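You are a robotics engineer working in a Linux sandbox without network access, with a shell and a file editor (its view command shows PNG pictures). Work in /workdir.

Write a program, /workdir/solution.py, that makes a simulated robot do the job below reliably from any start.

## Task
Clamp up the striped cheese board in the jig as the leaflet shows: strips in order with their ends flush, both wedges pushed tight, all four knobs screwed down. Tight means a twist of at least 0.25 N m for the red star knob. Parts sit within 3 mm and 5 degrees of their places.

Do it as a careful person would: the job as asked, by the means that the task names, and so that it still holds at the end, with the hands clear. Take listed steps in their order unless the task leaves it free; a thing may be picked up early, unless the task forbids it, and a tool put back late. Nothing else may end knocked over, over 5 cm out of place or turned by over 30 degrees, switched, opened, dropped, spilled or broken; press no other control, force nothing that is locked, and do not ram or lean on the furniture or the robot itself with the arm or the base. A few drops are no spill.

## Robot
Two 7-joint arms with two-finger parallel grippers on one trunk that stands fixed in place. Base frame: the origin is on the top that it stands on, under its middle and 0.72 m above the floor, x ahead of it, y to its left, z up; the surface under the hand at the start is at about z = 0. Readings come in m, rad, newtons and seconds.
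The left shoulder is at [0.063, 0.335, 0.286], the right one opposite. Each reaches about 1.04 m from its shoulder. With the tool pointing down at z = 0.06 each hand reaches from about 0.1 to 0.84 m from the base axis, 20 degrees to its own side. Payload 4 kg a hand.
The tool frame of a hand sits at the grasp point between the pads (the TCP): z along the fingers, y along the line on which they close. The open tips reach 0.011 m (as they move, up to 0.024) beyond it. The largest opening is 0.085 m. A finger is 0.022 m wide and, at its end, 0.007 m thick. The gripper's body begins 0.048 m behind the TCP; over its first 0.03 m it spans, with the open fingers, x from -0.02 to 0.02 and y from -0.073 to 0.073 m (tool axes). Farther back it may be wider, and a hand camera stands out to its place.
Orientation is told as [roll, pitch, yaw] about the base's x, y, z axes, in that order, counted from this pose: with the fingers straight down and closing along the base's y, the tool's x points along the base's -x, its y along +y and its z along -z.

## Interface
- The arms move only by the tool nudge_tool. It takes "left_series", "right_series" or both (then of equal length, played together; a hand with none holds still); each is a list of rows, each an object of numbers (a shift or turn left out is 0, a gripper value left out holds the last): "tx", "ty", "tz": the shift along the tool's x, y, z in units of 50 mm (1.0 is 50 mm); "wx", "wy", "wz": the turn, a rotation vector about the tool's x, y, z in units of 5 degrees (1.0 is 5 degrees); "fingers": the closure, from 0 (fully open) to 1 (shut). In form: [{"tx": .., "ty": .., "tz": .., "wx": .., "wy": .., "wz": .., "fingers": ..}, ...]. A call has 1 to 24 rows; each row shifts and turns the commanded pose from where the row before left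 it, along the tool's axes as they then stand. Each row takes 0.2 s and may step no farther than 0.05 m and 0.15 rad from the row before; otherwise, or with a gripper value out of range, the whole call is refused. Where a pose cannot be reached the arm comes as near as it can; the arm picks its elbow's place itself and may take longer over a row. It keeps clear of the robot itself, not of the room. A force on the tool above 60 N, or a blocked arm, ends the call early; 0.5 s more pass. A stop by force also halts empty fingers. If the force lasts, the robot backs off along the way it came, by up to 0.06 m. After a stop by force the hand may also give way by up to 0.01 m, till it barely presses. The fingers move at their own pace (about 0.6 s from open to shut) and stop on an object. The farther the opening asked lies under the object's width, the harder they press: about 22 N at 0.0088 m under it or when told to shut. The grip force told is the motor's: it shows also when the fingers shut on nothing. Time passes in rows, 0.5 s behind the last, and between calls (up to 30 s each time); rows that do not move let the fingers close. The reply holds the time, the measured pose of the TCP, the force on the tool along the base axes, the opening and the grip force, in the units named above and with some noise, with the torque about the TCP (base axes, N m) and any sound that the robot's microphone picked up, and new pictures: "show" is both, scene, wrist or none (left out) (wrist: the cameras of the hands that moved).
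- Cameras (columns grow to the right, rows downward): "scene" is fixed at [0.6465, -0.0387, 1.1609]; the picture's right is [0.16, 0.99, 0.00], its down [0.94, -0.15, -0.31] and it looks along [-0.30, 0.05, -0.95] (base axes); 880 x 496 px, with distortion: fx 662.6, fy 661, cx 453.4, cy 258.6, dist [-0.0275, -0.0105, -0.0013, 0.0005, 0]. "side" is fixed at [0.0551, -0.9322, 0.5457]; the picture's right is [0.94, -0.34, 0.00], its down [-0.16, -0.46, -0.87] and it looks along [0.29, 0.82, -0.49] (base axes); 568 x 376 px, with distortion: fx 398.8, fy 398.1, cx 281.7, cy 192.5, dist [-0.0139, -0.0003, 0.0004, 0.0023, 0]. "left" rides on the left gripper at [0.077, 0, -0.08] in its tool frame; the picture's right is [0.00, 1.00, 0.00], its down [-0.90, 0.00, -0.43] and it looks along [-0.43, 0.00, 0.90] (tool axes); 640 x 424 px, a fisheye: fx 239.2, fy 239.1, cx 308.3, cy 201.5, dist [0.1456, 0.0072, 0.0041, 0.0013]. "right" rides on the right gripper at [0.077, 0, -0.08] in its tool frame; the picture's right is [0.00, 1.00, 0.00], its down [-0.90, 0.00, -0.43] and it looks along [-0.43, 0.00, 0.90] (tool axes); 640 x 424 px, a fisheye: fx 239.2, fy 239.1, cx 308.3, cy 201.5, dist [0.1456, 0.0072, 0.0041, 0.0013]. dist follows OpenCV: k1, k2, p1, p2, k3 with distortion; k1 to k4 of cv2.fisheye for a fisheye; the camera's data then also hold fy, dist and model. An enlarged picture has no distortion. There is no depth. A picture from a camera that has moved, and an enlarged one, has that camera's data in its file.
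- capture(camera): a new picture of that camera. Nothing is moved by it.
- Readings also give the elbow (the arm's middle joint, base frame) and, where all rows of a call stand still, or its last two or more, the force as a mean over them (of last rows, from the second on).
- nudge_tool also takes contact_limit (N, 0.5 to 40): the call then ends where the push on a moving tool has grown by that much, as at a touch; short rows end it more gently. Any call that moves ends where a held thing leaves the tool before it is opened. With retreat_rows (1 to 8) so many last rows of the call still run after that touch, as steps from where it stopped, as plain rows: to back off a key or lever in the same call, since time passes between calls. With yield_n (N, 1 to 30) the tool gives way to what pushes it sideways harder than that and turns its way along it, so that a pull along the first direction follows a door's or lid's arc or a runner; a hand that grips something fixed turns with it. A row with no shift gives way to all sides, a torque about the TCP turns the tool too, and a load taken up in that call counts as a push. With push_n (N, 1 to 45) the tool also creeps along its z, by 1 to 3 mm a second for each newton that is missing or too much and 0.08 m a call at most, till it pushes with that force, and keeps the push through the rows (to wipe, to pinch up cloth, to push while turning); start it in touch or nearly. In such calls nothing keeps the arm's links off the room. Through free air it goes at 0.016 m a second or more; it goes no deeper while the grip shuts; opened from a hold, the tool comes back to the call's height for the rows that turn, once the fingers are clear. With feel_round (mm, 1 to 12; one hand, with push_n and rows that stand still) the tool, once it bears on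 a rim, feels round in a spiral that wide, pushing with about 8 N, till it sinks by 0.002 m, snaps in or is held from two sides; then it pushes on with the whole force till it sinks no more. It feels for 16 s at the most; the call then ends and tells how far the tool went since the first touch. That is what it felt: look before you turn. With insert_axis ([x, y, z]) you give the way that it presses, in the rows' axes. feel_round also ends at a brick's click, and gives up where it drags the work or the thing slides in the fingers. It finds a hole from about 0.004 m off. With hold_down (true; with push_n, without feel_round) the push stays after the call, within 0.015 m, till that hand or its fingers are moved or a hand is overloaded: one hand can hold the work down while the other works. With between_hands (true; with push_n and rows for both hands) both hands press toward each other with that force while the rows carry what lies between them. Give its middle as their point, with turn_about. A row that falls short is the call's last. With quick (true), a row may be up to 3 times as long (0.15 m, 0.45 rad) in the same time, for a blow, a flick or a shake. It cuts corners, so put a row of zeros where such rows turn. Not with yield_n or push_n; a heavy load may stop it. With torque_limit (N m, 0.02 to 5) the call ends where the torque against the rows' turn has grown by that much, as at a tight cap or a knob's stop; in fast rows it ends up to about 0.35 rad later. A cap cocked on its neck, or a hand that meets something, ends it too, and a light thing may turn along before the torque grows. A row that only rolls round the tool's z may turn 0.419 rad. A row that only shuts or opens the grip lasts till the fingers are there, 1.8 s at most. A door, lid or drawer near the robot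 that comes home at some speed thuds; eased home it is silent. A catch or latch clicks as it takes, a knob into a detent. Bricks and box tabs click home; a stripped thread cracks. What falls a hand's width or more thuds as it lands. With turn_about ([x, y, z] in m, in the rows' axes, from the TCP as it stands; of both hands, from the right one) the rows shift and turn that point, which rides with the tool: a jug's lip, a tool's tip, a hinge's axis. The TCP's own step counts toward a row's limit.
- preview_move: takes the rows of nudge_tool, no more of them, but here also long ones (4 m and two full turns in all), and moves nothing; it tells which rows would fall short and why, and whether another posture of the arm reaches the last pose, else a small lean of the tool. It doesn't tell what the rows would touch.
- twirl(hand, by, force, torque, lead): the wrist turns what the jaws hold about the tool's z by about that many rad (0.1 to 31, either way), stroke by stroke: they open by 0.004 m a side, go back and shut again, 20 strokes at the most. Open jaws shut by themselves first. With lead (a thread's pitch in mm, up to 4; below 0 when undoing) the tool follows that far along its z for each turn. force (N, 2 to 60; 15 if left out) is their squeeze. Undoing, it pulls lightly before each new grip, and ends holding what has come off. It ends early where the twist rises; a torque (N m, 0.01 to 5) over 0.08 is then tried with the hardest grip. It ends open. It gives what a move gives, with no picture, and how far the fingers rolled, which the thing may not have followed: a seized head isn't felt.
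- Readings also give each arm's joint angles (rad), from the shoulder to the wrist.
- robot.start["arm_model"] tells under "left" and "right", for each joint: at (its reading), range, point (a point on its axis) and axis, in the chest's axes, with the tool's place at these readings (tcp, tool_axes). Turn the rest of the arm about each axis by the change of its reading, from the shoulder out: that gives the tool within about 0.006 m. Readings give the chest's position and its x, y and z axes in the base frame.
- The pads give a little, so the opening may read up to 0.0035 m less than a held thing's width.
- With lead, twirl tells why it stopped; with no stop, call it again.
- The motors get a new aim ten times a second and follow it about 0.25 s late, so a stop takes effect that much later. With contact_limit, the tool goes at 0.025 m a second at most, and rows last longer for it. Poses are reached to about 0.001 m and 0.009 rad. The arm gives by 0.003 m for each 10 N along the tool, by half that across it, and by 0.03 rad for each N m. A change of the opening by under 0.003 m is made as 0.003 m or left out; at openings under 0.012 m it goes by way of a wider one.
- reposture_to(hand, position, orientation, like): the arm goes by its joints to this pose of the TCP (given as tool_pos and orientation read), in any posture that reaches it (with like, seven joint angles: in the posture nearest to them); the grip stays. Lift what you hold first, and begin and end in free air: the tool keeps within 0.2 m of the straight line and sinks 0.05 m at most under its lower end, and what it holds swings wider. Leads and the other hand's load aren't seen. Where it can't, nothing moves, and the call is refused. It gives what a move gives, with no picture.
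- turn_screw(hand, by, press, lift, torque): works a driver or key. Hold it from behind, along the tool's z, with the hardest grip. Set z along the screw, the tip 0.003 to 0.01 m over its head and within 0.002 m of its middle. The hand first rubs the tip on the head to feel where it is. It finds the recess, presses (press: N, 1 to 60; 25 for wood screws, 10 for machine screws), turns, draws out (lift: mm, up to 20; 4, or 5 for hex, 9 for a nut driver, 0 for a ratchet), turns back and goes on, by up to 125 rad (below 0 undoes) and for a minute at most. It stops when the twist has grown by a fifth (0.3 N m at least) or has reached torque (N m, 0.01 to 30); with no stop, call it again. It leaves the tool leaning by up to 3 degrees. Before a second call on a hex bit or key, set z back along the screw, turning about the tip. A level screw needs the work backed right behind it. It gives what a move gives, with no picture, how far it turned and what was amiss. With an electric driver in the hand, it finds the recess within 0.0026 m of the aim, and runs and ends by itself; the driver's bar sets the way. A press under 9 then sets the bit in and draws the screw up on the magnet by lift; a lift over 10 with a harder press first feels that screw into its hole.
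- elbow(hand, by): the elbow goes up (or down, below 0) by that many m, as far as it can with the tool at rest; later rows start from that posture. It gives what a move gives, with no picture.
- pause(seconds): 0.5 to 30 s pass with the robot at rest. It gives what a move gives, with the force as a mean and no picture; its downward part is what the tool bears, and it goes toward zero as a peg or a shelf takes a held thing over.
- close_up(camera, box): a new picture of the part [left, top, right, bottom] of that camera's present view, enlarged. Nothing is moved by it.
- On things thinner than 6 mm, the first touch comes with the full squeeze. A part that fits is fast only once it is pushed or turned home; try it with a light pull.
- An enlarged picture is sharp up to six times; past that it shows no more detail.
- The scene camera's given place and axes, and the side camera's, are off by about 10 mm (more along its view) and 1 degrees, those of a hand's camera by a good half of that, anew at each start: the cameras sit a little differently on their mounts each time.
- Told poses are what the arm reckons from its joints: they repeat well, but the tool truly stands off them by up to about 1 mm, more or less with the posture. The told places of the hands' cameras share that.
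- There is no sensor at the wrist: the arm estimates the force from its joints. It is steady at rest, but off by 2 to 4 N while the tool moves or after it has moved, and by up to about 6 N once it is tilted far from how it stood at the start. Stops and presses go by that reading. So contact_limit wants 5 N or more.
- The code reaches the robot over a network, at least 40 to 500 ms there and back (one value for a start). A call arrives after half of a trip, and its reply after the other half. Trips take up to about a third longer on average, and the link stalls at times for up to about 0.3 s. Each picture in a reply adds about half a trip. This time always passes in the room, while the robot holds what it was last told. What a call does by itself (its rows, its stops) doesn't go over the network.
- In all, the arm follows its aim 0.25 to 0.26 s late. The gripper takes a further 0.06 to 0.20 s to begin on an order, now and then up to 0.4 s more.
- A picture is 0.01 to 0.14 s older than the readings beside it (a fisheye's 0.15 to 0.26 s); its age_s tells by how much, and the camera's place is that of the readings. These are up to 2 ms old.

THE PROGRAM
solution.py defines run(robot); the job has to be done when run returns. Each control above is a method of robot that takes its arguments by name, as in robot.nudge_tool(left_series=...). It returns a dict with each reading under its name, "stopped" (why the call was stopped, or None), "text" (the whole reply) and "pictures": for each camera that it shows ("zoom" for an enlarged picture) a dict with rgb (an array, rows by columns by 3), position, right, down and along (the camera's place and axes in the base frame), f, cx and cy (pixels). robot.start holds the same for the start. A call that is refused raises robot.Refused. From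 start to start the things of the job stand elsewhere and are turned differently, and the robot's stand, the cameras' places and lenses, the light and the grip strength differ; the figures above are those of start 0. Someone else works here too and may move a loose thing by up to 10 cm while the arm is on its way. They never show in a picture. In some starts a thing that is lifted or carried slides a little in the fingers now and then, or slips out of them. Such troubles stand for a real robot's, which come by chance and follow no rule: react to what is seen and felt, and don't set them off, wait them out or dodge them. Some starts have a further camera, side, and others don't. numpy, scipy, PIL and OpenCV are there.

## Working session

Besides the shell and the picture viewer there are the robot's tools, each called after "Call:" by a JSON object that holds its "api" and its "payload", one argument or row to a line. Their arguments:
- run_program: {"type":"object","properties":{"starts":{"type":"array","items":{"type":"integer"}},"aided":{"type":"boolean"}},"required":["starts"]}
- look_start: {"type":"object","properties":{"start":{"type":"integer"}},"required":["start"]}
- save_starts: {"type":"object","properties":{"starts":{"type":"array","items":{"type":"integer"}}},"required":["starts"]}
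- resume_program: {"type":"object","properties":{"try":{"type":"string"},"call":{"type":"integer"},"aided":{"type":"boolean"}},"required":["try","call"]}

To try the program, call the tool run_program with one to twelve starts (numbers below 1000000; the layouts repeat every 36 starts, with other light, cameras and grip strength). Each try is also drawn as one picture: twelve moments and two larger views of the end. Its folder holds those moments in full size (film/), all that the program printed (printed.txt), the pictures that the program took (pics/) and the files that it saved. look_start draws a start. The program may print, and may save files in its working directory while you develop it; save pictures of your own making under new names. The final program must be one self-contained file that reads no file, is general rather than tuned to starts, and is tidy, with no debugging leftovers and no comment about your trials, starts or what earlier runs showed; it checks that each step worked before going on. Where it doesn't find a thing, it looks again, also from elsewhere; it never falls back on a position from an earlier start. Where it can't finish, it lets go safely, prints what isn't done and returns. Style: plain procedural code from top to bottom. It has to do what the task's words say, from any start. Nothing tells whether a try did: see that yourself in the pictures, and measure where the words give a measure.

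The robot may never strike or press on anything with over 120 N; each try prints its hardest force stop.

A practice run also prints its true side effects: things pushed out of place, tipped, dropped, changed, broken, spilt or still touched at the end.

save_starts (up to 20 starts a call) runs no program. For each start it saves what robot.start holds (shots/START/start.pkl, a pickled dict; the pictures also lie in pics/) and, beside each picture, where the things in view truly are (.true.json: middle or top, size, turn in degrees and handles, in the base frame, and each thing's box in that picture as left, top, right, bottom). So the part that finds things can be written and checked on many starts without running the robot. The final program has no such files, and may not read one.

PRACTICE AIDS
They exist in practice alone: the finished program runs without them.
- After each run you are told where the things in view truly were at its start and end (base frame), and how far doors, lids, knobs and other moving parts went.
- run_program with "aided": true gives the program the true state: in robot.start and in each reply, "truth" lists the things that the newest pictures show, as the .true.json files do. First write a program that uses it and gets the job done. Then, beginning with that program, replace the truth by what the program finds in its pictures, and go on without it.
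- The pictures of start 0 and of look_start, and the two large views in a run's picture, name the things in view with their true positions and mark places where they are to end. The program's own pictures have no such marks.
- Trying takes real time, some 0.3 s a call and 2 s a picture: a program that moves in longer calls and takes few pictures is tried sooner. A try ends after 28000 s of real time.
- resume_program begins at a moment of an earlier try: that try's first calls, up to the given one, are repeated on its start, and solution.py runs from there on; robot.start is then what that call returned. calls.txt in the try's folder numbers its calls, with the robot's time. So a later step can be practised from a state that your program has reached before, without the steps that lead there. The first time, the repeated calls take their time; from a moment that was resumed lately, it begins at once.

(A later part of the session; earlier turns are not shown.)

```bash
cd /workdir && cat src/j_lay.py src/m_run.py src/z_dev.py build.py
```

```text
# ---------------------------------------------------------------- the strips and the bar


def strip_home(index):
    widths = [KINDS[kind][2] for kind in ORDER]
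    return np.r_[0, FENCE - sum(widths[:index]) - widths[index] / 2, FLOOR + KINDS[ORDER[index]][3] / 2, 0, 0, 0]


def record(part, place):
    part.pose = chain(W.jig["left"], place)
    W.laid.append(part)


def seen_in_jig(part, view, spread):
    """Where a view shows a part that has been put in, in the jig's frame; None where it does not show it."""
    jig, seen = jig_in(view), new_part(part.kind, np.zeros(6))
    seen.pose, quality, _ = fit([view], halved(part_edges(seen)), chain(jig, within(part.pose, W.jig["left"])), spread)
    log('seen', part.kind, within(seen.pose, jig) * 1000, '%.2f %.2f' % (quality, top_colour(seen, [view])))  # DEV
    return within(seen.pose, jig) if quality > 0.25 and top_colour(seen, [view]) > 0.3 else None


def view_over(x, y):
    """A picture from over a point of the jig, by the hand that gets there most easily."""
    poses = [(hand, for_arm(hand, chain(chain(W.jig[hand], np.r_[x, y, 0.135, yaw, 0, 0]), np.r_[0.055, 0, 0, 0, 0, 0])))
             for hand in OTHER for yaw in (PI / 2, -PI / 2)]
    for hand, pose in sorted(poses, key=lambda way: strain(*way) + np.abs(way[1] - W.aim[way[0]]) @ [3, 3, 3, 0.1, 0, 0]):
        if travel(hand, pose, opening=0.085):
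            return snap(hand)
    raise RuntimeError("the jig is out of reach")


def give_up_on(part):
    """Count a part as loose again."""
    log('GIVE UP ON', part.kind)  # DEV
    drop_from(W.laid, part)
    W.stale = True


def put_strip(kind, home):
    """Set a strip down beside the pack, with its end at the stop where that reaches so far; gives the strip."""
    if kind == "bar":
        goal = home + [0, -0.0105, 0.0045, 0, 0, 0]
    else:
        goal = home + [-0.005 if home[1] > -0.045 else -0.003, -0.018, 0, 0, 0, 0]
    hand, pose, jig = bring(kind, goal, 0.045)
    if hand is None or not set_down(hand, pose, 0.0 if kind == "bar" else 0.006):
        return None
    if home[1] > -0.045 and not slide_held(hand, 0.011 * frame(jig)[:, 0], 5):
        return None
    part = release(hand)
    part.pose = chain(W.jig["left"], np.r_[0, goal[1], home[2:]])
    W.parts.append(part)
    move(hand, raised(W.aim[hand], 0.05))
    return part


def lies_ready(part, kind, home):
    """Whether a loose part is of this kind and stands on the jig's floor where a push brings it home."""
    off = within(part.pose, W.jig["left"]) - home
    return (part.kind == kind and not part.on_side and -0.02 < off[0] < 0.002 + 0.02 * (kind == "bar") and -0.05 < off[1] < 0.003
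            and abs(off[2]) < 0.003 and abs(wrap(off[3], PI)) < 0.15)


def lay_strip(index):
    """Put the next strip into the jig and push it up against the pack."""
    kind, home = ORDER[index], strip_home(index)
    ready = [part for part in strays() if lies_ready(part, kind, home) and not part.pushed]
    part = ready[0] if ready and len(strays()) == 1 else put_strip(kind, home)
    if part is None:
        return
    for _ in range(2):
        now = within(part.pose, W.jig["left"])
        gap = home[1] - now[1] + 0.05 * abs(wrap(now[3], PI))
        tip = np.r_[now[0], home[1] - gap - part.size[1] / 2 - 0.015, FLOOR + 0.003, PI / 2, 0, 0]
        hand, came = push(part, tip, np.array([0, gap + 0.004, 0]), 0.085, 7)
        if came is None:
            part.pushed = True
            return
        part.pose = chain(W.jig["left"], home + [now[0], 0, 0, 0, 0, 0])
        seen = seen_in_jig(part, snap(hand), [0.003, 0.0025, 0.0004, 0.01, 0.002, 0.002])
        if seen is None or abs(came - gap - 0.0037) > 0.0025:
            break
        part.pose = chain(W.jig["left"], seen)
        if abs(seen[1] - home[1]) < 0.002 and abs(wrap(seen[3], PI)) < 0.015 and make_flush(part, home, seen):
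            drop_from(W.parts, part)
            record(part, home)
            return
    log('NOT HOME', kind)  # DEV
    W.stale = True


def make_flush(part, home, seen):
    """Push a strip along where its ends stand out; False where they still do."""
    for _ in range(3):
        if seen is None or abs(seen[0]) < 0.0015:
            break
        end = np.sign(seen[0])
        part.pose = chain(W.jig["left"], home + [seen[0], 0, 0, 0, 0, 0])
        tip = np.r_[seen[0] + end * 0.096, home[1] - 0.002, 0.031, 0, 0, 0]
        free = part.kind == "bar"
        hand, came = push(part, tip, np.array([-end * (0.005 + abs(seen[0])), 0, 0]), 0.0, 6, bears=not free)
        if came is None:
            break
        part.pose = chain(W.jig["left"], home)
        seen = seen_in_jig(part, snap(hand), [0.003, 0.001, 0.0004, 0.004, 0.002, 0.002])
    return seen is not None and abs(seen[0]) < 0.0025


# ---------------------------------------------------------------- the wedges


def wedge_place(end, distance, gap=0.0):
    """A wedge that comes from one end of the jig, with its flank along the bar."""
    bar = strip_home(len(ORDER) - 1)
    return np.r_[end * distance, bar[1] - 0.009 - 0.0082 - gap, FLOOR + 0.016, TAPER if end < 0 else PI - TAPER, 0, 0]


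def drive(hand, goal):
    """Push the held wedge along the bar until the hand has truly come to the goal, against the arm's give."""
    heading = np.r_[frame(W.jig[hand])[:, 0], 0, 0, 0]
    going = move(hand, goal, step=0.002, contact_limit=15, settle=1)
    for _ in range(4):
        short = (goal - measured(hand)) @ heading
        log('drive %.1f' % (short * 1000), W.read[hand + '_contact_force'])  # DEV
        if abs(short) < 0.0003 or not going:
            break
        going = move(hand, W.aim[hand] + 0.9 * short * heading, step=0.002, contact_limit=15, settle=1)
    move(hand, W.aim[hand] + 0.6 * ((measured(hand) - W.aim[hand]) @ heading) * heading)


def insert_wedge(end):
    """Set a wedge down behind the bar and push it in between the bar and its peg."""
    hand, pose, jig = bring("wedge", wedge_place(end, 0.055, 0.002), 0.045)
    if hand is None or not set_down(hand, pose):
        return
    pose[2] = measured(hand)[2] + 0.0005
    move(hand, raised(pose, 0.001), pose + np.r_[frame(jig) @ [-end * 0.02, 0.0015, 0], 0, 0, 0], step=0.004)
    drive(hand, pose + np.r_[frame(jig) @ [-end * (0.055 - WEDGE_IN), 0.002, 0], 0, 0, 0])
    if holding(hand):
        record(release(hand, 0.008), wedge_place(end, WEDGE_IN))
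    move(hand, raised(W.aim[hand], HOVER))


def shift_wedge(part, by):
    """Take hold of a wedge that is in, and move it along the bar."""
    plan = choose([part], None, across=False)
    if plan is None:
        return
    hand, _, hold, opening = plan
    pose = for_arm(hand, chain(chain(W.jig[hand], within(part.pose, W.jig["left"])), hold))
    if travel(hand, raised(pose, HOVER), opening=opening) and move(hand, raised(pose, 0.02)) and touch_down(hand, pose):
        move(hand, opening=0.0)
        along = frame(W.jig[hand])[:, 0]
        drive(hand, W.aim[hand] + np.r_[along * (by + (measured(hand) - W.aim[hand])[:3] @ along), 0, 0, 0])
        move(hand, opening=opening)
    move(hand, raised(W.aim[hand], HOVER))


def tighten_wedges():
    """Look at the wedges and the bar, and put right what is not in its place; False where a wedge is not there."""
    bar, wedges = W.laid[11], W.laid[12:14]
    for _ in range(7):
        view = view_over(0, -0.085)
        places = [seen_in_jig(part, view, [0.003, 0.001, 0.0005, 0.02, 0.005, 0.005]) for part in wedges]
        for part, place in zip(wedges, places):
            if place is None:
                give_up_on(part)
                return False
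            part.pose = chain(W.jig["left"], wedge_place(np.sign(place[0]), abs(place[0])))
        seen = seen_in_jig(bar, view, [0.003, 0.001, 0.0004, 0.004, 0.002, 0.002])
        errors = [np.copysign(WEDGE_IN, place[0]) - place[0] for place in places]
        worst = np.argmax(np.abs(errors))
        if seen is not None and abs(seen[0]) > 0.002:
            make_flush(bar, strip_home(11), seen)
        elif abs(errors[worst]) > 0.0009:
            shift_wedge(wedges[worst], errors[worst])
        else:
            return True
    if abs(errors[worst]) > 0.002:
        raise RuntimeError("the wedges do not come tight")
    return True


# ---------------------------------------------------------------- the cauls and the knobs


def creep_to(hand, pose):
    """Come to a pose more exactly than one move does; gives what had to be added to the order."""
    extra = np.zeros(6)
    for _ in range(3):
        move(hand, pose + extra, settle=1)
        error = pose - measured(hand)
        log('creep', error * 1000)  # DEV
        if np.abs(error[:2]).max() < 0.0003 and abs(error[3]) < 0.002:
            break
        extra += error * [1, 1, 0, 1, 1, 1]
    return extra


def fit_caul(end):
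    """Lower a caul over a pair of studs."""
    home = np.r_[end * STUD_X, 0, FLOOR + 0.019 + 0.012, PI / 2, 0, 0]
    hand, pose, jig = bring("caul", home, 0.052)
    if hand is None:
        return
    pose = pose + creep_to(hand, raised(pose, 0.045))
    touch_down(hand, raised(pose, -0.004), 8)
    log('caul down', (measured(hand) - pose) * 1000, W.read[hand + '_contact_force'], W.read[hand + '_ft_torque'])  # DEV
    if measured(hand)[2] > pose[2] + 0.004 and holding(hand):
        move(hand, settle=0, push_n=8, yield_n=3)
        log('caul push', (measured(hand) - pose) * 1000, W.read[hand + '_contact_force'], W.read[hand + '_ft_torque'])  # DEV
    if not holding(hand):
        return
    part = release(hand, 0.012)
    record(part, home)
    move(hand, raised(measured(hand), HOVER), settle=1)
    seen = seen_in_jig(part, snap(hand), [0.001, 0.001, 0.004, 0.004, 0.02, 0.002])
    if seen is None:
        give_up_on(part)


def screw(hand, by, torque):
    """Turn the knob that lies between the fingers; True where it came tight."""
    start = W.aim[hand]
    stopped = call("twirl", hand=hand, by=by, force=15, torque=torque, lead=1.25)["stopped"]
    W.aim[hand] = for_arm(hand, measured(hand))
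    log('twirl', W.read['text'].splitlines()[-3:], (W.aim[hand] - start) * 1000, W.read[hand + '_joint angles'])  # DEV
    return bool(stopped) and "twist" in stopped


def fit_knob(end, side):
    """Put a knob on a stud and run it down to the caul."""
    home = np.r_[end * STUD_X, side * STUD_Y, FLOOR + 0.019 + 0.024 + 0.011, 0, 0, 0]
    hand, pose, jig = bring("knob", home, 0.03)
    if hand is None:
        return
    pose = pose + creep_to(hand, raised(pose, 0.02))
    touch_down(hand, pose, 5)
    log('knob down', (measured(hand) - pose) * 1000, W.read[hand + '_contact_force'], W.read[hand + '_ft_torque'])  # DEV
    if not holding(hand):
        return
    part = W.held[hand]
    W.held[hand] = None
    for _ in range(5):
        if screw(hand, 31, 0.4):
            break
    record(part, home)
    move(hand, raised(W.aim[hand], HOVER), settle=1)
    seen_in_jig(part, snap(hand), [0.001, 0.001, 0.003, 0.5, 0.01, 0.01])
    rest(hand)


# ---------------------------------------------------------------- the job


def begin(robot):
    W.robot, W.read = robot, robot.start
    W.aim, W.mount = {hand: np.zeros(6) for hand in OTHER}, {hand: np.zeros(6) for hand in OTHER}
    W.white, W.held = {hand: np.ones(3) for hand in OTHER}, {hand: None for hand in OTHER}
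    W.jig, W.parts, W.laid, W.failed, W.surveys, W.stale = {}, [], [], [], 0, False
    for hand in ("right", "left"):
        W.aim[hand] = measured(hand)
        move(hand, np.r_[min(W.aim[hand][0], 0.42), W.aim[hand][1], max(W.aim[hand][2], 0.34), W.aim[hand][3:]], opening=0.085)
        straighten(hand)


def next_step():
    """Put in the next part that the leaflet shows."""
    if W.stale:
        survey()
    count = len(W.laid)
    if count < 12:
        lay_strip(count)
    elif count < 14:
        insert_wedge(1 if count == 13 and within(W.laid[12].pose, W.jig["left"])[0] < 0 else -1)
        if len(W.laid) == 14:
            tighten_wedges()
    elif count < 16:
        fit_caul((1, -1)[count - 14])
    else:
        fit_knob(*((1, 1), (-1, -1), (1, -1), (-1, 1))[count - 16])


def run(robot):
    try:
        if not resumed(robot):  # DEV
            begin(robot)
            first_survey()
        most, tries = 0, 0
        while len(W.laid) < LAST:
            checkpoint()  # DEV
            next_step()
            most, tries = max(most, len(W.laid)), 0 if len(W.laid) > most else tries + 1
            if tries > 6:
                raise RuntimeError("the next part could not be put in")
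        checkpoint()  # DEV
    except (RuntimeError, robot.Refused) as reason:
        print("Stopped:", reason)
    for hand in OTHER:
        rest(hand)
    print(len(W.laid), 'parts', W.surveys, 'surveys')


import pickle, time, traceback, os, glob
np.set_printoptions(precision=3, suppress=True, linewidth=220)
DEV = SimpleNamespace(calls=0, pics=[], t0=time.time(), last=-1, file=None)


def log(*words):
    if DEV.file is None:
        DEV.file = open("log.txt", "w")
    words = [np.round(w, 1) if isinstance(w, np.ndarray) and w.dtype.kind == 'f' and np.abs(w).max() > 7 else w for w in words]
    print("%d %.0fs" % (DEV.calls, W.read["time_s"]), *words, file=DEV.file, flush=True)


def note(name, arguments):
    DEV.calls += 1
    why = W.read["stopped"]
    extra = [line for line in W.read["text"].splitlines() if line.startswith(("sound", "heard", "microphone"))]
    if (why and "as was asked" not in why and "twist" not in why) or extra:
        log("STOP", name, why, extra)


def keep(hand, picture, box):
    DEV.calls += 1
    import inspect
    tag = inspect.stack()[2].function
    held = W.held[hand]
    DEV.pics.append(dict(tag="%d %s" % (DEV.calls, tag), hand=hand, pose=measured(hand), width=opening_of(hand), q=W.read[hand + "_joint angles"],
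                         grip=held and (held.kind, held.grip.copy(), held.on_side), laid=len(W.laid),
                         pic={**picture, "rgb": cv2.imencode(".jpg", picture["rgb"], [1, 97, cv2.IMWRITE_JPEG_SAMPLING_FACTOR, cv2.IMWRITE_JPEG_SAMPLING_FACTOR_444])[1]}))


def checkpoint():
    if DEV.calls != DEV.last:
        DEV.last = DEV.calls
        log("== CHECKPOINT", len(W.laid), "real %.0f" % (time.time() - DEV.t0), np.round([W.read[h + "_joint angles"][2] for h in OTHER], 2))
        pickle.dump({k: v for k, v in vars(W).items() if k not in ("robot", "read")}, open("state_%d.pkl" % DEV.calls, "wb"))
        pickle.dump(DEV.pics, open("d.pkl", "wb"))


def resumed(robot):
    if robot.start["time_s"] < 1:
        return False
    vars(W).update(pickle.load(open(RESUME, "rb")))
    W.robot, W.read = robot, robot.start
    DEV.calls = int(RESUME.split("_")[-1][:-4])
    return True


plain_run = run


def run(robot):
    try:
        plain_run(robot)
    except Exception:
        log(traceback.format_exc())
        print(traceback.format_exc()[-600:])
    pickle.dump(DEV.pics, open("d.pkl", "wb"))
    print("time %.0f real %.0f" % (W.read["time_s"], time.time() - DEV.t0))
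"""build.py [LAST] [RESUME state file]: the practice build; build.py final: the clean one."""
import sys,glob,re
src=''.join(open(f).read() for f in sorted(glob.glob('/workdir/src/[a-w]_*.py')))
if sys.argv[1:2]==['final']:
    out=[];dedent=None
    for l in src.split('\n'):
        if dedent is not None:
            if l.startswith(' '*(dedent+4)): out.append(l[4:]);continue
            dedent=None
        if l.endswith('# DEV'):
            if 'resumed(robot)' in l: dedent=len(l)-len(l.lstrip())
            continue
        out.append(l)
    src=re.sub(r'\n{4,}','\n\n\n','\n'.join(out)).replace('LAST','20')
else:
    src+=open('/workdir/src/z_dev.py').read()+'\nLAST=%s\nRESUME=%r\n'%((sys.argv[1:2] or [20])[0],'/workdir/'+(sys.argv[2:3] or [''])[0])
open('/workdir/solution.py','w').write(src);compile(src,'s','exec');print(len(src.splitlines()),'lines')
```

```bash
cd /workdir && cat src/i_grasp.py
```

```text
# ---------------------------------------------------------------- choosing a hold


def level(part):
    """A part's pose as the closing jaws will set it."""
    return np.r_[part.pose[:5], 0]


def turns(part):
    """The turns about the upright that leave a part the same."""
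    count = {"wedge": 1, "knob": 5}.get(part.kind, 2)
    return [np.r_[0, 0, 0, 2 * PI * k / count, 0, 0] for k in range(count)]


def grip_width(part, hold):
    """What the jaws span with this hold."""
    if part.kind == "wedge" and abs(np.sin(hold[3])) > 0.7:
        return part.size[0]
    return 0.0185 if part.kind == "wedge" and not part.on_side else part.size[1]


def holds(part):
    """Ways to take a part, the best first: a cost, the hand's pose in the part's frame, and the opening."""
    offsets = {"knob": [0], "wedge": [0], "caul": [-0.04, -0.055, -0.07, -0.09]}.get(
        part.kind, [0, -0.015, 0.015, -0.03, 0.03, -0.045, 0.045, -0.058, 0.058, -0.07, 0.07])
    yaws = np.arange(0, 2 * PI - 0.1, {"knob": PI / 5, "wedge": PI / 2}.get(part.kind, PI))
    deepest = min({"knob": 0.0145, "caul": 0.014, "bar": 0.009, "wedge": 0.009}.get(part.kind, 0.0112), part.size[2] - 0.005)
    ways = []
    for offset, yaw, pitch, depth in product(offsets, yaws, (0, 0.15, -0.15, 0.3, -0.3, 0.45, -0.45, 0.6), (deepest, 0.006)):
        spin = np.r_[0, 0, 0, yaw, 0, 0]
        width = grip_width(part, spin)
        above = part.size[2] / 2 - depth + tip_length(width) * np.cos(pitch) + 0.011 * abs(np.sin(pitch))
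        hold = chain(spin, np.r_[offset + tip_length(width) * np.sin(pitch), 0, above, 0, pitch, 0])
        cost = 25 * abs(offset - offsets[0]) + 0.5 * (offset < -0.02) + 6 * abs(pitch) + 500 * (deepest - depth)
        ways += [(cost + 50 * (0.016 - spare), hold, width + spare) for spare in (0.016, 0.011, 0.007, 0.004)]
    return sorted(ways, key=lambda way: way[0])


def room_for(hand, pose, opening, points):
    """What it costs the hand to come down to a pose and go up again: endless where it cannot."""
    cost = max(strain(hand, pose), strain(hand, raised(pose, HOVER)))
    if cost == np.inf:
        return cost
    tipped = np.abs(pose[4:]).max()
    boxes, points = hand_boxes(opening), near(points, pose, 0.14 + 0.3 * tipped)
    gap = 0.006
    for by in (0, 0.02, 0.045) if tipped > 0.1 else (0,):
        gap = min(gap, clearance(raised(pose, by), boxes, points))
        if gap < 0.0007:
            return np.inf
    if clearance(raised(pose, HOVER), boxes, points) < 0.008:
        return np.inf
    failures = sum(arm == hand and np.all(np.abs(pose - other) < [0.012, 0.012, 0.02, 0.2, 0.1, 0.1]) for arm, other in W.failed)
    return cost + 1.5e5 * (0.006 - gap) ** 2 + 3 * failures


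def landing(hand, part, hold, goal, points):
    """The cost of setting a part down at a goal in the jig with this hold, and the part's best pose there."""
    if (part.kind == "knob" and abs(hold[4]) > 0.08) or grip_width(part, hold) > 0.04:
        return np.inf, None
    ways = []
    for place in (chain(goal, spin) for spin in turns(part)):
        pose = for_arm(hand, chain(chain(W.jig["left"], place), hold))
        twist = abs(pose[3] + PI - bearing(hand, pose))
        ways.append((room_for(hand, pose, grip_width(part, hold) + 0.004, points) + 0.15 * twist, place))
    return min(ways, key=lambda way: way[0])


def choose(parts, goal, best=np.inf, across=True):
    """The easiest way under a cost, or None, to take one of the parts so that it can go to the goal, if one is given."""
    points, plan, landings = obstacles(), None, {hand: {} for hand in OTHER}
    at_jig = near(points, W.jig["left"], 0.42)
    for part in parts:
        around = near(points, part.pose, 0.42)
        for (cost, hold, opening), hand in product(holds(part), OTHER):
            total = cost + np.linalg.norm(part.pose[:2] - SHOULDER[hand][:2]) + 3 * part.on_side
            key, known = tuple(hold.round(3)), landings[hand]
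            if (not across and abs(np.sin(hold[3])) > 0.7) or total + known.get(key, min([1.5, *known.values()]) if known else 0) >= best - 0.3:
                continue
            total += room_for(hand, for_arm(hand, chain(level(part), hold)), opening, around)
            if total < best and goal is not None:
                if key not in known:
                    known[key] = landing(hand, part, hold, goal, at_jig)[0]
                total += known[key]
            if total < best:
                best, plan = total, (hand, part, hold, opening)
    if plan: log('plan', plan[0], plan[1].kind, plan[1].pose, 'hold', plan[2], plan[3], 'cost %.2f' % best, goal is not None)  # DEV
    return plan


# ---------------------------------------------------------------- taking and letting go


def drop_from(things, part):
    things[:] = [other for other in things if other is not part]


def look_at(part, view):
    """Renew a loose part's pose from a close view; False where it is not there."""
    seen = refine(part.kind, part.pose * [1, 1, 1, 1, 1, 0], [view])
    log('look', part.kind, (seen.pose - part.pose) * 1000, seen.on_side, '%.2f' % seen.score)  # DEV
    if seen.score < 0.33:
        return False
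    if part.kind != "caul" and not part.felt:
        part.size, part.on_side = seen.size, seen.on_side
    part.pose = seen.pose
    part.pose = fit([view], part_edges(part), settled(part), [0.0015, 0.0015, 1e-5, 0.02, 1e-5, 1e-5])[0]
    log('settled', (part.pose - seen.pose) * 1000, part.pose * 1000)  # DEV
    return True


def holding(hand):
    """Whether the hand still has its part; forgets the part where it has not."""
    part = W.held[hand]
    if part and opening_of(hand) < min(part.size[1], 0.012) - 0.004:
        log('LOST', part.kind, measured(hand))  # DEV
        W.held[hand], W.stale = None, True
    return W.held[hand] is not None


def release(hand, spare=0.005):
    part = W.held[hand]
    part.pose = chain(measured(hand), part.grip)
    move(hand, opening=opening_of(hand) + spare)
    W.held[hand] = None
    return part


def touch_down(hand, pose, limit=6):
    """Lower the hand to a pose, slowly for the last part; False where it met something on the way."""
    return move(hand, pose, step=0.004, contact_limit=limit)


def pick(hand, part, hold, opening):
    """Look at a part from above, take it and lift it."""
    pose = for_arm(hand, chain(level(part), hold))
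    if not travel(hand, raised(pose, HOVER), opening=opening):
        W.failed.append((hand, pose))
        rest(hand)
        return False
    was_on_side = part.on_side
    if not look_at(part, snap(hand)):
        W.stale = True
        return False
    planned, pose = pose, wound(chain(level(part), hold), pose[3])
    if (part.on_side != was_on_side or np.abs(pose - planned)[:3].max() > 0.012 or abs(pose[3] - planned[3]) > 0.3
            or room_for(hand, pose, opening, obstacles()) == np.inf):
        return False
    if not (move(hand, raised(pose, 0.022)) and touch_down(hand, pose)):
        log('BLOCKED', measured(hand) - pose)  # DEV
        move(hand, raised(W.aim[hand], HOVER))
        W.failed.append((hand, pose))
        return False
    move(hand, opening=0.0)
    width = opening_of(hand)
    log('grip', part.kind, '%.1f' % (width * 1000), 'for %.1f' % (grip_width(part, hold) * 1000), W.read[hand + '_gripper_force'], (measured(hand) - pose) * 1000)  # DEV
    if abs(width + 0.0003 - grip_width(part, hold)) > (0.004 if part.kind in ("wedge", "knob") else 0.0016):
        move(hand, opening=opening)
        move(hand, raised(pose, HOVER))
        if abs(width + 0.0003 - part.size[2]) < 0.0016 and part.size[0] > 0.1:
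            part.size, part.on_side, part.felt = part.size[[0, 2, 1]], not part.on_side, True
        else:
            W.stale = True
        return False
    drop_from(W.parts, part)
    W.held[hand], part.grip = part, undo(hold)
    move(hand, raised(pose, HOVER), step=0.02)
    return holding(hand)


def slid_along(part, view):
    """How far a long part has slid along its length: where its top face ends, or where a caul's hole begins."""
    mark = STUD_Y - 0.0048 if part.kind == "caul" else part.size[0] / 2
    end = -np.sign(frame(part.grip)[0, 0])
    ahead = placed(part.grip, [end * mark, 0, 0])[0]
    if ahead > -0.064 and part.kind != "caul":
        return 0.0
    if ahead < -0.104:
        end = -end
    steps = np.arange(-0.024, 0.016, 0.0002)
    line = placed(part.grip, [[[end * (mark + step), aside, part.size[2] / 2] for step in steps] for aside in (-0.002, -0.001, 0, 0.001, 0.002)])
    tones = sample(view.tones, np.clip(project(view, line), 0, len(view.tones) - 1)).mean(0)
    contrast = np.linalg.norm(tones[6:] - tones[:-6], axis=1)
    first = np.argmax(contrast > max(0.1, 0.35 * contrast.max()))
    log('slid', (steps[3 + first + np.argmax(contrast[first:first + 8])] * 1000).round(1), contrast.max(), contrast[:max(first - 5, 1)].max())  # DEV
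    return end * steps[3 + first + np.argmax(contrast[first:first + 8])] if contrast.max() > 0.1 else 0.0


def look_in_hand(hand):
    """Measure how the part sits in the fingers; gives the view, or None where the part is not to be made out."""
    part, view, pose = W.held[hand], snap(hand, WIDE), measured(hand)
    own = SimpleNamespace(**vars(view))
    own.place, own.axes, own.known = (view.place - pose[:3]) @ frame(pose), frame(pose).T @ view.axes, (None, None)
    guess, spread = part.grip, [0.003, 0.0015, 0.0006, 0.07 if part.kind == "wedge" else 0.15, 0.01, 0.005]
    if part.size[0] > 0.1:
        guess, spread = chain(guess, np.r_[slid_along(part, own), 0, 0, 0, 0, 0]), [0.0003, 0.0015, 0.0006, 0.006, 0.008, 0.005]
    pieces = halved(part_edges(part))
    grip, quality, _ = fit([own], pieces, guess, spread)
    loose, better, _ = fit([own], pieces, guess, np.maximum(spread, [0, 0, 0.003, 0, 0.06, 0]))
    log('in hand', part.kind, (grip - part.grip) * 1000, '%.2f' % quality, (loose - part.grip) * 1000, '%.2f' % better)  # DEV
    if max(quality, better) < 0.33:
        return None
    part.grip = grip if quality > better - 0.15 else loose
    return view


def free_spot(hand):
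    """A hand pose that puts the held part on bare mat, where the left hand can take it with ease."""
    part, points = W.held[hand], np.r_[obstacles(), W.clutter]
    jig, tall, ways = W.jig["left"], points[points[:, 2] > 0.09], []
    for x, y, yaw in product(np.arange(0.17, 0.58, 0.02), jig[1] + np.arange(-0.46, 0.42, 0.02), np.arange(0, 2 * PI, PI / 4)):
        spot = np.r_[x, y, part.size[2] / 2, yaw, 0, 0]
        pose = for_arm(hand, chain(spot, undo(part.grip)))
        ease = abs(np.linalg.norm(spot[:2] - SHOULDER["left"][:2]) - 0.42)
        ways.append((strain(hand, pose) + 10 * max(0, ease - 0.12) + np.linalg.norm(pose[:2] - W.aim[hand][:2]), spot, pose))
    for cost, spot, pose in sorted(ways, key=lambda way: way[0]):
        ends = placed(spot, np.array([[-0.5], [0.5]]) * [part.size[0], 0, 0])
        if (cost < np.inf and ends[:, 0].min() > 0.11 and not len(near(tall, spot, 0.09))
                and box_gap(spot, part.size + [0.016, 0.036, 0.2], near(points, spot, 0.2)).min(initial=1) > 0
                and room_for(hand, pose, opening_of(hand) + 0.016, points) < 2):
            return pose
    return None


def set_aside(hand):
    """Put the held part down on the mat."""
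    for _ in range(4):
        pose = free_spot(hand) if holding(hand) else None
        if pose is None:
            break
        log('aside', hand, pose)  # DEV
        if travel(hand, raised(pose, HOVER)) and move(hand, raised(pose, 0.025)):
            touch_down(hand, raised(pose, -0.006))
            if holding(hand) and measured(hand)[2] < pose[2] + 0.008:
                W.parts.append(release(hand, 0.01))
                W.parts[-1].pose[4:] = 0
        if holding(hand):
            W.clutter = np.r_[W.clutter, pose[None, :3] * [1, 1, 0]]
        move(hand, np.r_[W.aim[hand][:2], max(W.aim[hand][2], pose[2] + HOVER), W.aim[hand][3:]])
    if holding(hand):
        raise RuntimeError("there is no free place on the bench")


def hand_over(giver):
    """Pass a part that was taken on its side to the other hand, which takes it upright."""
    taker, part = OTHER[giver], W.held[giver]
    meeting = np.r_[0.4, 0, 0.2, 0, 0, -SIDE[giver] * PI / 4]
    give = min((for_arm(giver, chain(chain(meeting, spin), undo(part.grip))) for spin in turns(part)), key=lambda pose: strain(giver, pose))
    if not (travel(giver, raised(give * [1, 1, 1, 1, 0, 0], 0)) and move(giver, give, settle=1) and look_in_hand(giver)):
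        return giver
    middle = chain(measured(giver), part.grip)[:3]
    upright, size = np.r_[middle, 0, 0, SIDE[giver] * PI / 4], part.size[[0, 2, 1]]
    along = give[0] - middle[0]
    offset = along - np.copysign(max(0.055, abs(along)), along)
    take = min((for_arm(taker, chain(upright, np.r_[offset, 0, size[2] / 2 - 0.011 + tip_length(size[1]), yaw, 0, 0])) for yaw in (0, PI)),
               key=lambda pose: strain(taker, pose))
    back = wound(chain(take, np.r_[0, 0, 0.07, 0, 0, 0]), take[3])
    if move(taker, back, opening=size[1] + 0.018) and touch_down(taker, take) and holding(giver):
        move(taker, opening=0.0)
        log('taken', opening_of(taker), W.read[taker + '_contact_force'])  # DEV
        if abs(opening_of(taker) - size[1]) < 0.003:
            release(giver, 0.02)
            part.size, part.on_side, part.grip = size, False, within(upright, take)
            W.held[taker], giver, taker = part, taker, giver
        else:
            move(taker, opening=size[1] + 0.018)
    move(taker, wound(chain(W.aim[taker], np.r_[0, 0, 0.08, 0, 0, 0]), W.aim[taker][3]))
    rest(taker)
    move(giver, W.aim[giver] * [1, 1, 1, 1, 0, 0])
    return giver


# ---------------------------------------------------------------- pushing with the fingertips


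def plan_push(part, tip, way, opening, tilt=(0, 0)):
    """The cost, the hand and its first pose for a push along a way from a place of the tips, all in the jig's frame."""
    jig, best = W.jig["left"], (np.inf, None, None)
    everything, others = (near(points, chain(jig, tip), 0.4) for points in (obstacles(), obstacles(part)))
    leans = [(0, 0)] + [(a * np.cos(b), a * np.sin(b)) for a in (0.12, 0.24, 0.36) for b in np.arange(8) * PI / 4]
    for lean, hand, flip in product(leans, OTHER, (0, PI)):
        upright = tip + [0, 0, tip_length(opening) + (0.011 + opening / 2) * np.hypot(*lean), flip, 0, 0]
        start = leaned(upright, tip[:3], np.add(lean, tilt))
        first, last = (for_arm(hand, chain(jig, start + np.r_[share * way, 0, 0, 0])) for share in (0, 1))
        cost = 12 * np.hypot(*lean) + 0.3 * abs(first[3] - W.aim[hand][3]) + 2 * np.linalg.norm(first[:3] - W.aim[hand][:3])
        if cost < best[0] - 0.5:
            cost += max(room_for(hand, first, opening, everything), room_for(hand, last, opening, others),
                        room_for(hand, (first + last) / 2, opening, others))
            best = min(best, (cost, hand, start), key=lambda plan: plan[0])
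    return best


def push(part, tip, way, opening, limit, tilt=(0, 0), bears=True):
    """Push a part along a way, and on until it bears with the limit; gives the hand and how far the tips came."""
    cost, hand, start = plan_push(part, tip, way, opening, tilt)
    log('push', hand, start, 'cost %.2f' % cost)  # DEV
    if hand is None:
        return None, None
    first = for_arm(hand, chain(W.jig[hand], start))
    length = np.linalg.norm(way)
    heading = np.r_[frame(W.jig[hand]) @ way / length, 0, 0, 0]
    came = None
    if travel(hand, raised(first, 0.06), opening=opening) and move(hand, raised(first, 0.028)) and touch_down(hand, first):
        move(hand, first + (length + bears * (0.003 + GIVE * limit)) * heading, step=0.003, contact_limit=limit)
        came = (measured(hand) - first) @ heading
        log('pushed %.1f of %.1f' % (came * 1000, length * 1000), W.read[hand + '_contact_force'], bool(W.read['stopped']))  # DEV
        move(hand, first + max(came - 0.006, 0) * heading, settle=1)
    else:
        W.failed.append((hand, first))
    move(hand, raised(W.aim[hand], HOVER + 0.02), settle=1)
    return hand, came


def slide_out(part):
    """Slide a part that the fingers cannot get at along its length, to where they can."""
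    jig, home, others = W.jig["left"], part.pose, obstacles(part)
    others = others[others[:, 2] > home[2] - part.size[2] / 2 + 0.004]
    for distance, end in product((0.03, 0.05, 0.07, 0.09), (-1, 1)):
        swept = chain(home, np.r_[end * (distance / 2 + 0.005), 0, 0, 0, 0, 0])
        part.pose = chain(home, np.r_[end * distance, 0, 0, 0, 0, 0])
        good = box_gap(swept, part.size + [distance, -0.003, 0.1], others).min() > 0 and choose([part], None, 4 + 3 * part.on_side)
        goal, part.pose = part.pose, home
        if not good:
            continue
        floor = max(0.008, home[2] - part.size[2] / 2 + 0.003)
        tips = [within(chain(home * [1, 1, 0, 1, 0, 0], np.r_[-end * (part.size[0] / 2 + 0.018), aside, floor, yaw, 0, 0]), jig)
                for aside in (0, -0.003, 0.003, -0.006, 0.006) for yaw in (0, PI / 2)]
        way = (goal[:3] - home[:3]) @ frame(jig) * [1, 1, 0] * (1 + 0.009 / distance)
        cost, tip = min(((plan_push(part, tip, way, 0.0)[0], tip) for tip in tips), key=lambda item: item[0])
        if cost < np.inf:
            if push(part, tip, way, 0.0, 8, bears=False)[1] is None:
                return False
            part.pose = goal
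            return True
    return False


def strays():
    """The loose parts that lie in or on the jig."""
    return [part for part in W.parts if box_gap(W.jig["left"], [0.2, 0.305, 1], part_points(part)).min() < 0 and part.pose[2] > 0.017]


def fetch(kind, goal):
    """Try to get a part of this kind into a hand that can put it at the goal; what lies on the jig goes first."""
    parts = strays() or [part for part in W.parts if part.kind == kind]
    upright = [part for part in parts if part.kind == kind and not part.on_side]
    plan = choose(upright, goal, 7) or choose(parts, None, 6)
    if plan is None and any(slide_out(part) for part in parts):
        return None
    plan = plan or choose(upright, goal) or choose(parts, None)
    if plan is None:
        W.stale = True
    if plan is None or not pick(*plan):
        return None
    hand, part = plan[:2]
    if part.on_side and part.size[0] > 0.1:
        hand = hand_over(hand)
    if (holding(hand) and part.kind == kind and not part.on_side and not strays()
            and landing(hand, part, undo(part.grip), goal, obstacles())[0] < np.inf):
        return hand
    set_aside(hand)
    return None


def bring(kind, goal, height):
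    """Try to fetch a part and hold it this high over its goal; gives the hand, its pose for the goal, and the jig as seen there."""
    hand = fetch(kind, goal)
    if hand is None:
        return None, None, None
    part = W.held[hand]
    place = landing(hand, part, undo(part.grip), goal, obstacles())[1]
    pose = for_arm(hand, chain(chain(W.jig[hand], place), undo(part.grip)))
    arrived = travel(hand, raised(pose, height))
    view = look_in_hand(hand) if holding(hand) and arrived else None
    if view and landing(hand, part, undo(part.grip), goal, obstacles())[0] < np.inf:
        jig = jig_in(view)
        return hand, wound(chain(chain(jig, place), undo(part.grip)), pose[3]), jig
    if holding(hand):
        W.failed.append((hand, pose))
    set_aside(hand)
    return None, None, None


def set_down(hand, pose, beyond=0.006):
    """Lower the held part until it rests at its pose in the jig; False where it is lost or something is in its way."""
    move(hand, raised(pose, 0.02))
    for limit in (6, 12):
        if holding(hand) and measured(hand)[2] > pose[2] + 0.003:
            touch_down(hand, raised(pose, -beyond), limit)
            log('down', (measured(hand) - pose) * 1000, W.read[hand + '_contact_force'])  # DEV
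    if holding(hand) and measured(hand)[2] < pose[2] + 0.0045:
        return True
    move(hand, raised(pose, HOVER))
    set_aside(hand)
    W.stale = True
    return False


def slide_held(hand, way, limit):
    """Slide the held part, just off the floor, along a way until it bears, and let it rest there."""
    start = np.r_[W.aim[hand][:2], measured(hand)[2] + 0.002, W.aim[hand][3:]]
    heading = np.r_[way / np.linalg.norm(way), 0, 0, 0]
    move(hand, start)
    move(hand, start + np.r_[way, 0, 0, 0], step=0.002, contact_limit=limit)
    came = (measured(hand) - start) @ heading
    log('slid %.1f' % (came * 1000), W.read[hand + '_contact_force'], bool(W.read['stopped']))  # DEV
    move(hand, raised(start + came * heading, -0.0012))
    return holding(hand)


def jig_in(view):
    """The jig's pose as one close view shows it, which takes out what is left of the camera's error."""
    known = W.jig[view.hand]
    pose, quality, _ = fit([view], jig_edges(), known, [0.0012, 0.0012, 0.0004, 0.002, 0.0005, 0.0005])
    log('jig in view', (pose - known) * 1000, '%.2f' % quality)  # DEV
    return np.r_[pose[:2], 0, pose[3], 0, 0] if quality > 0.3 else known
```

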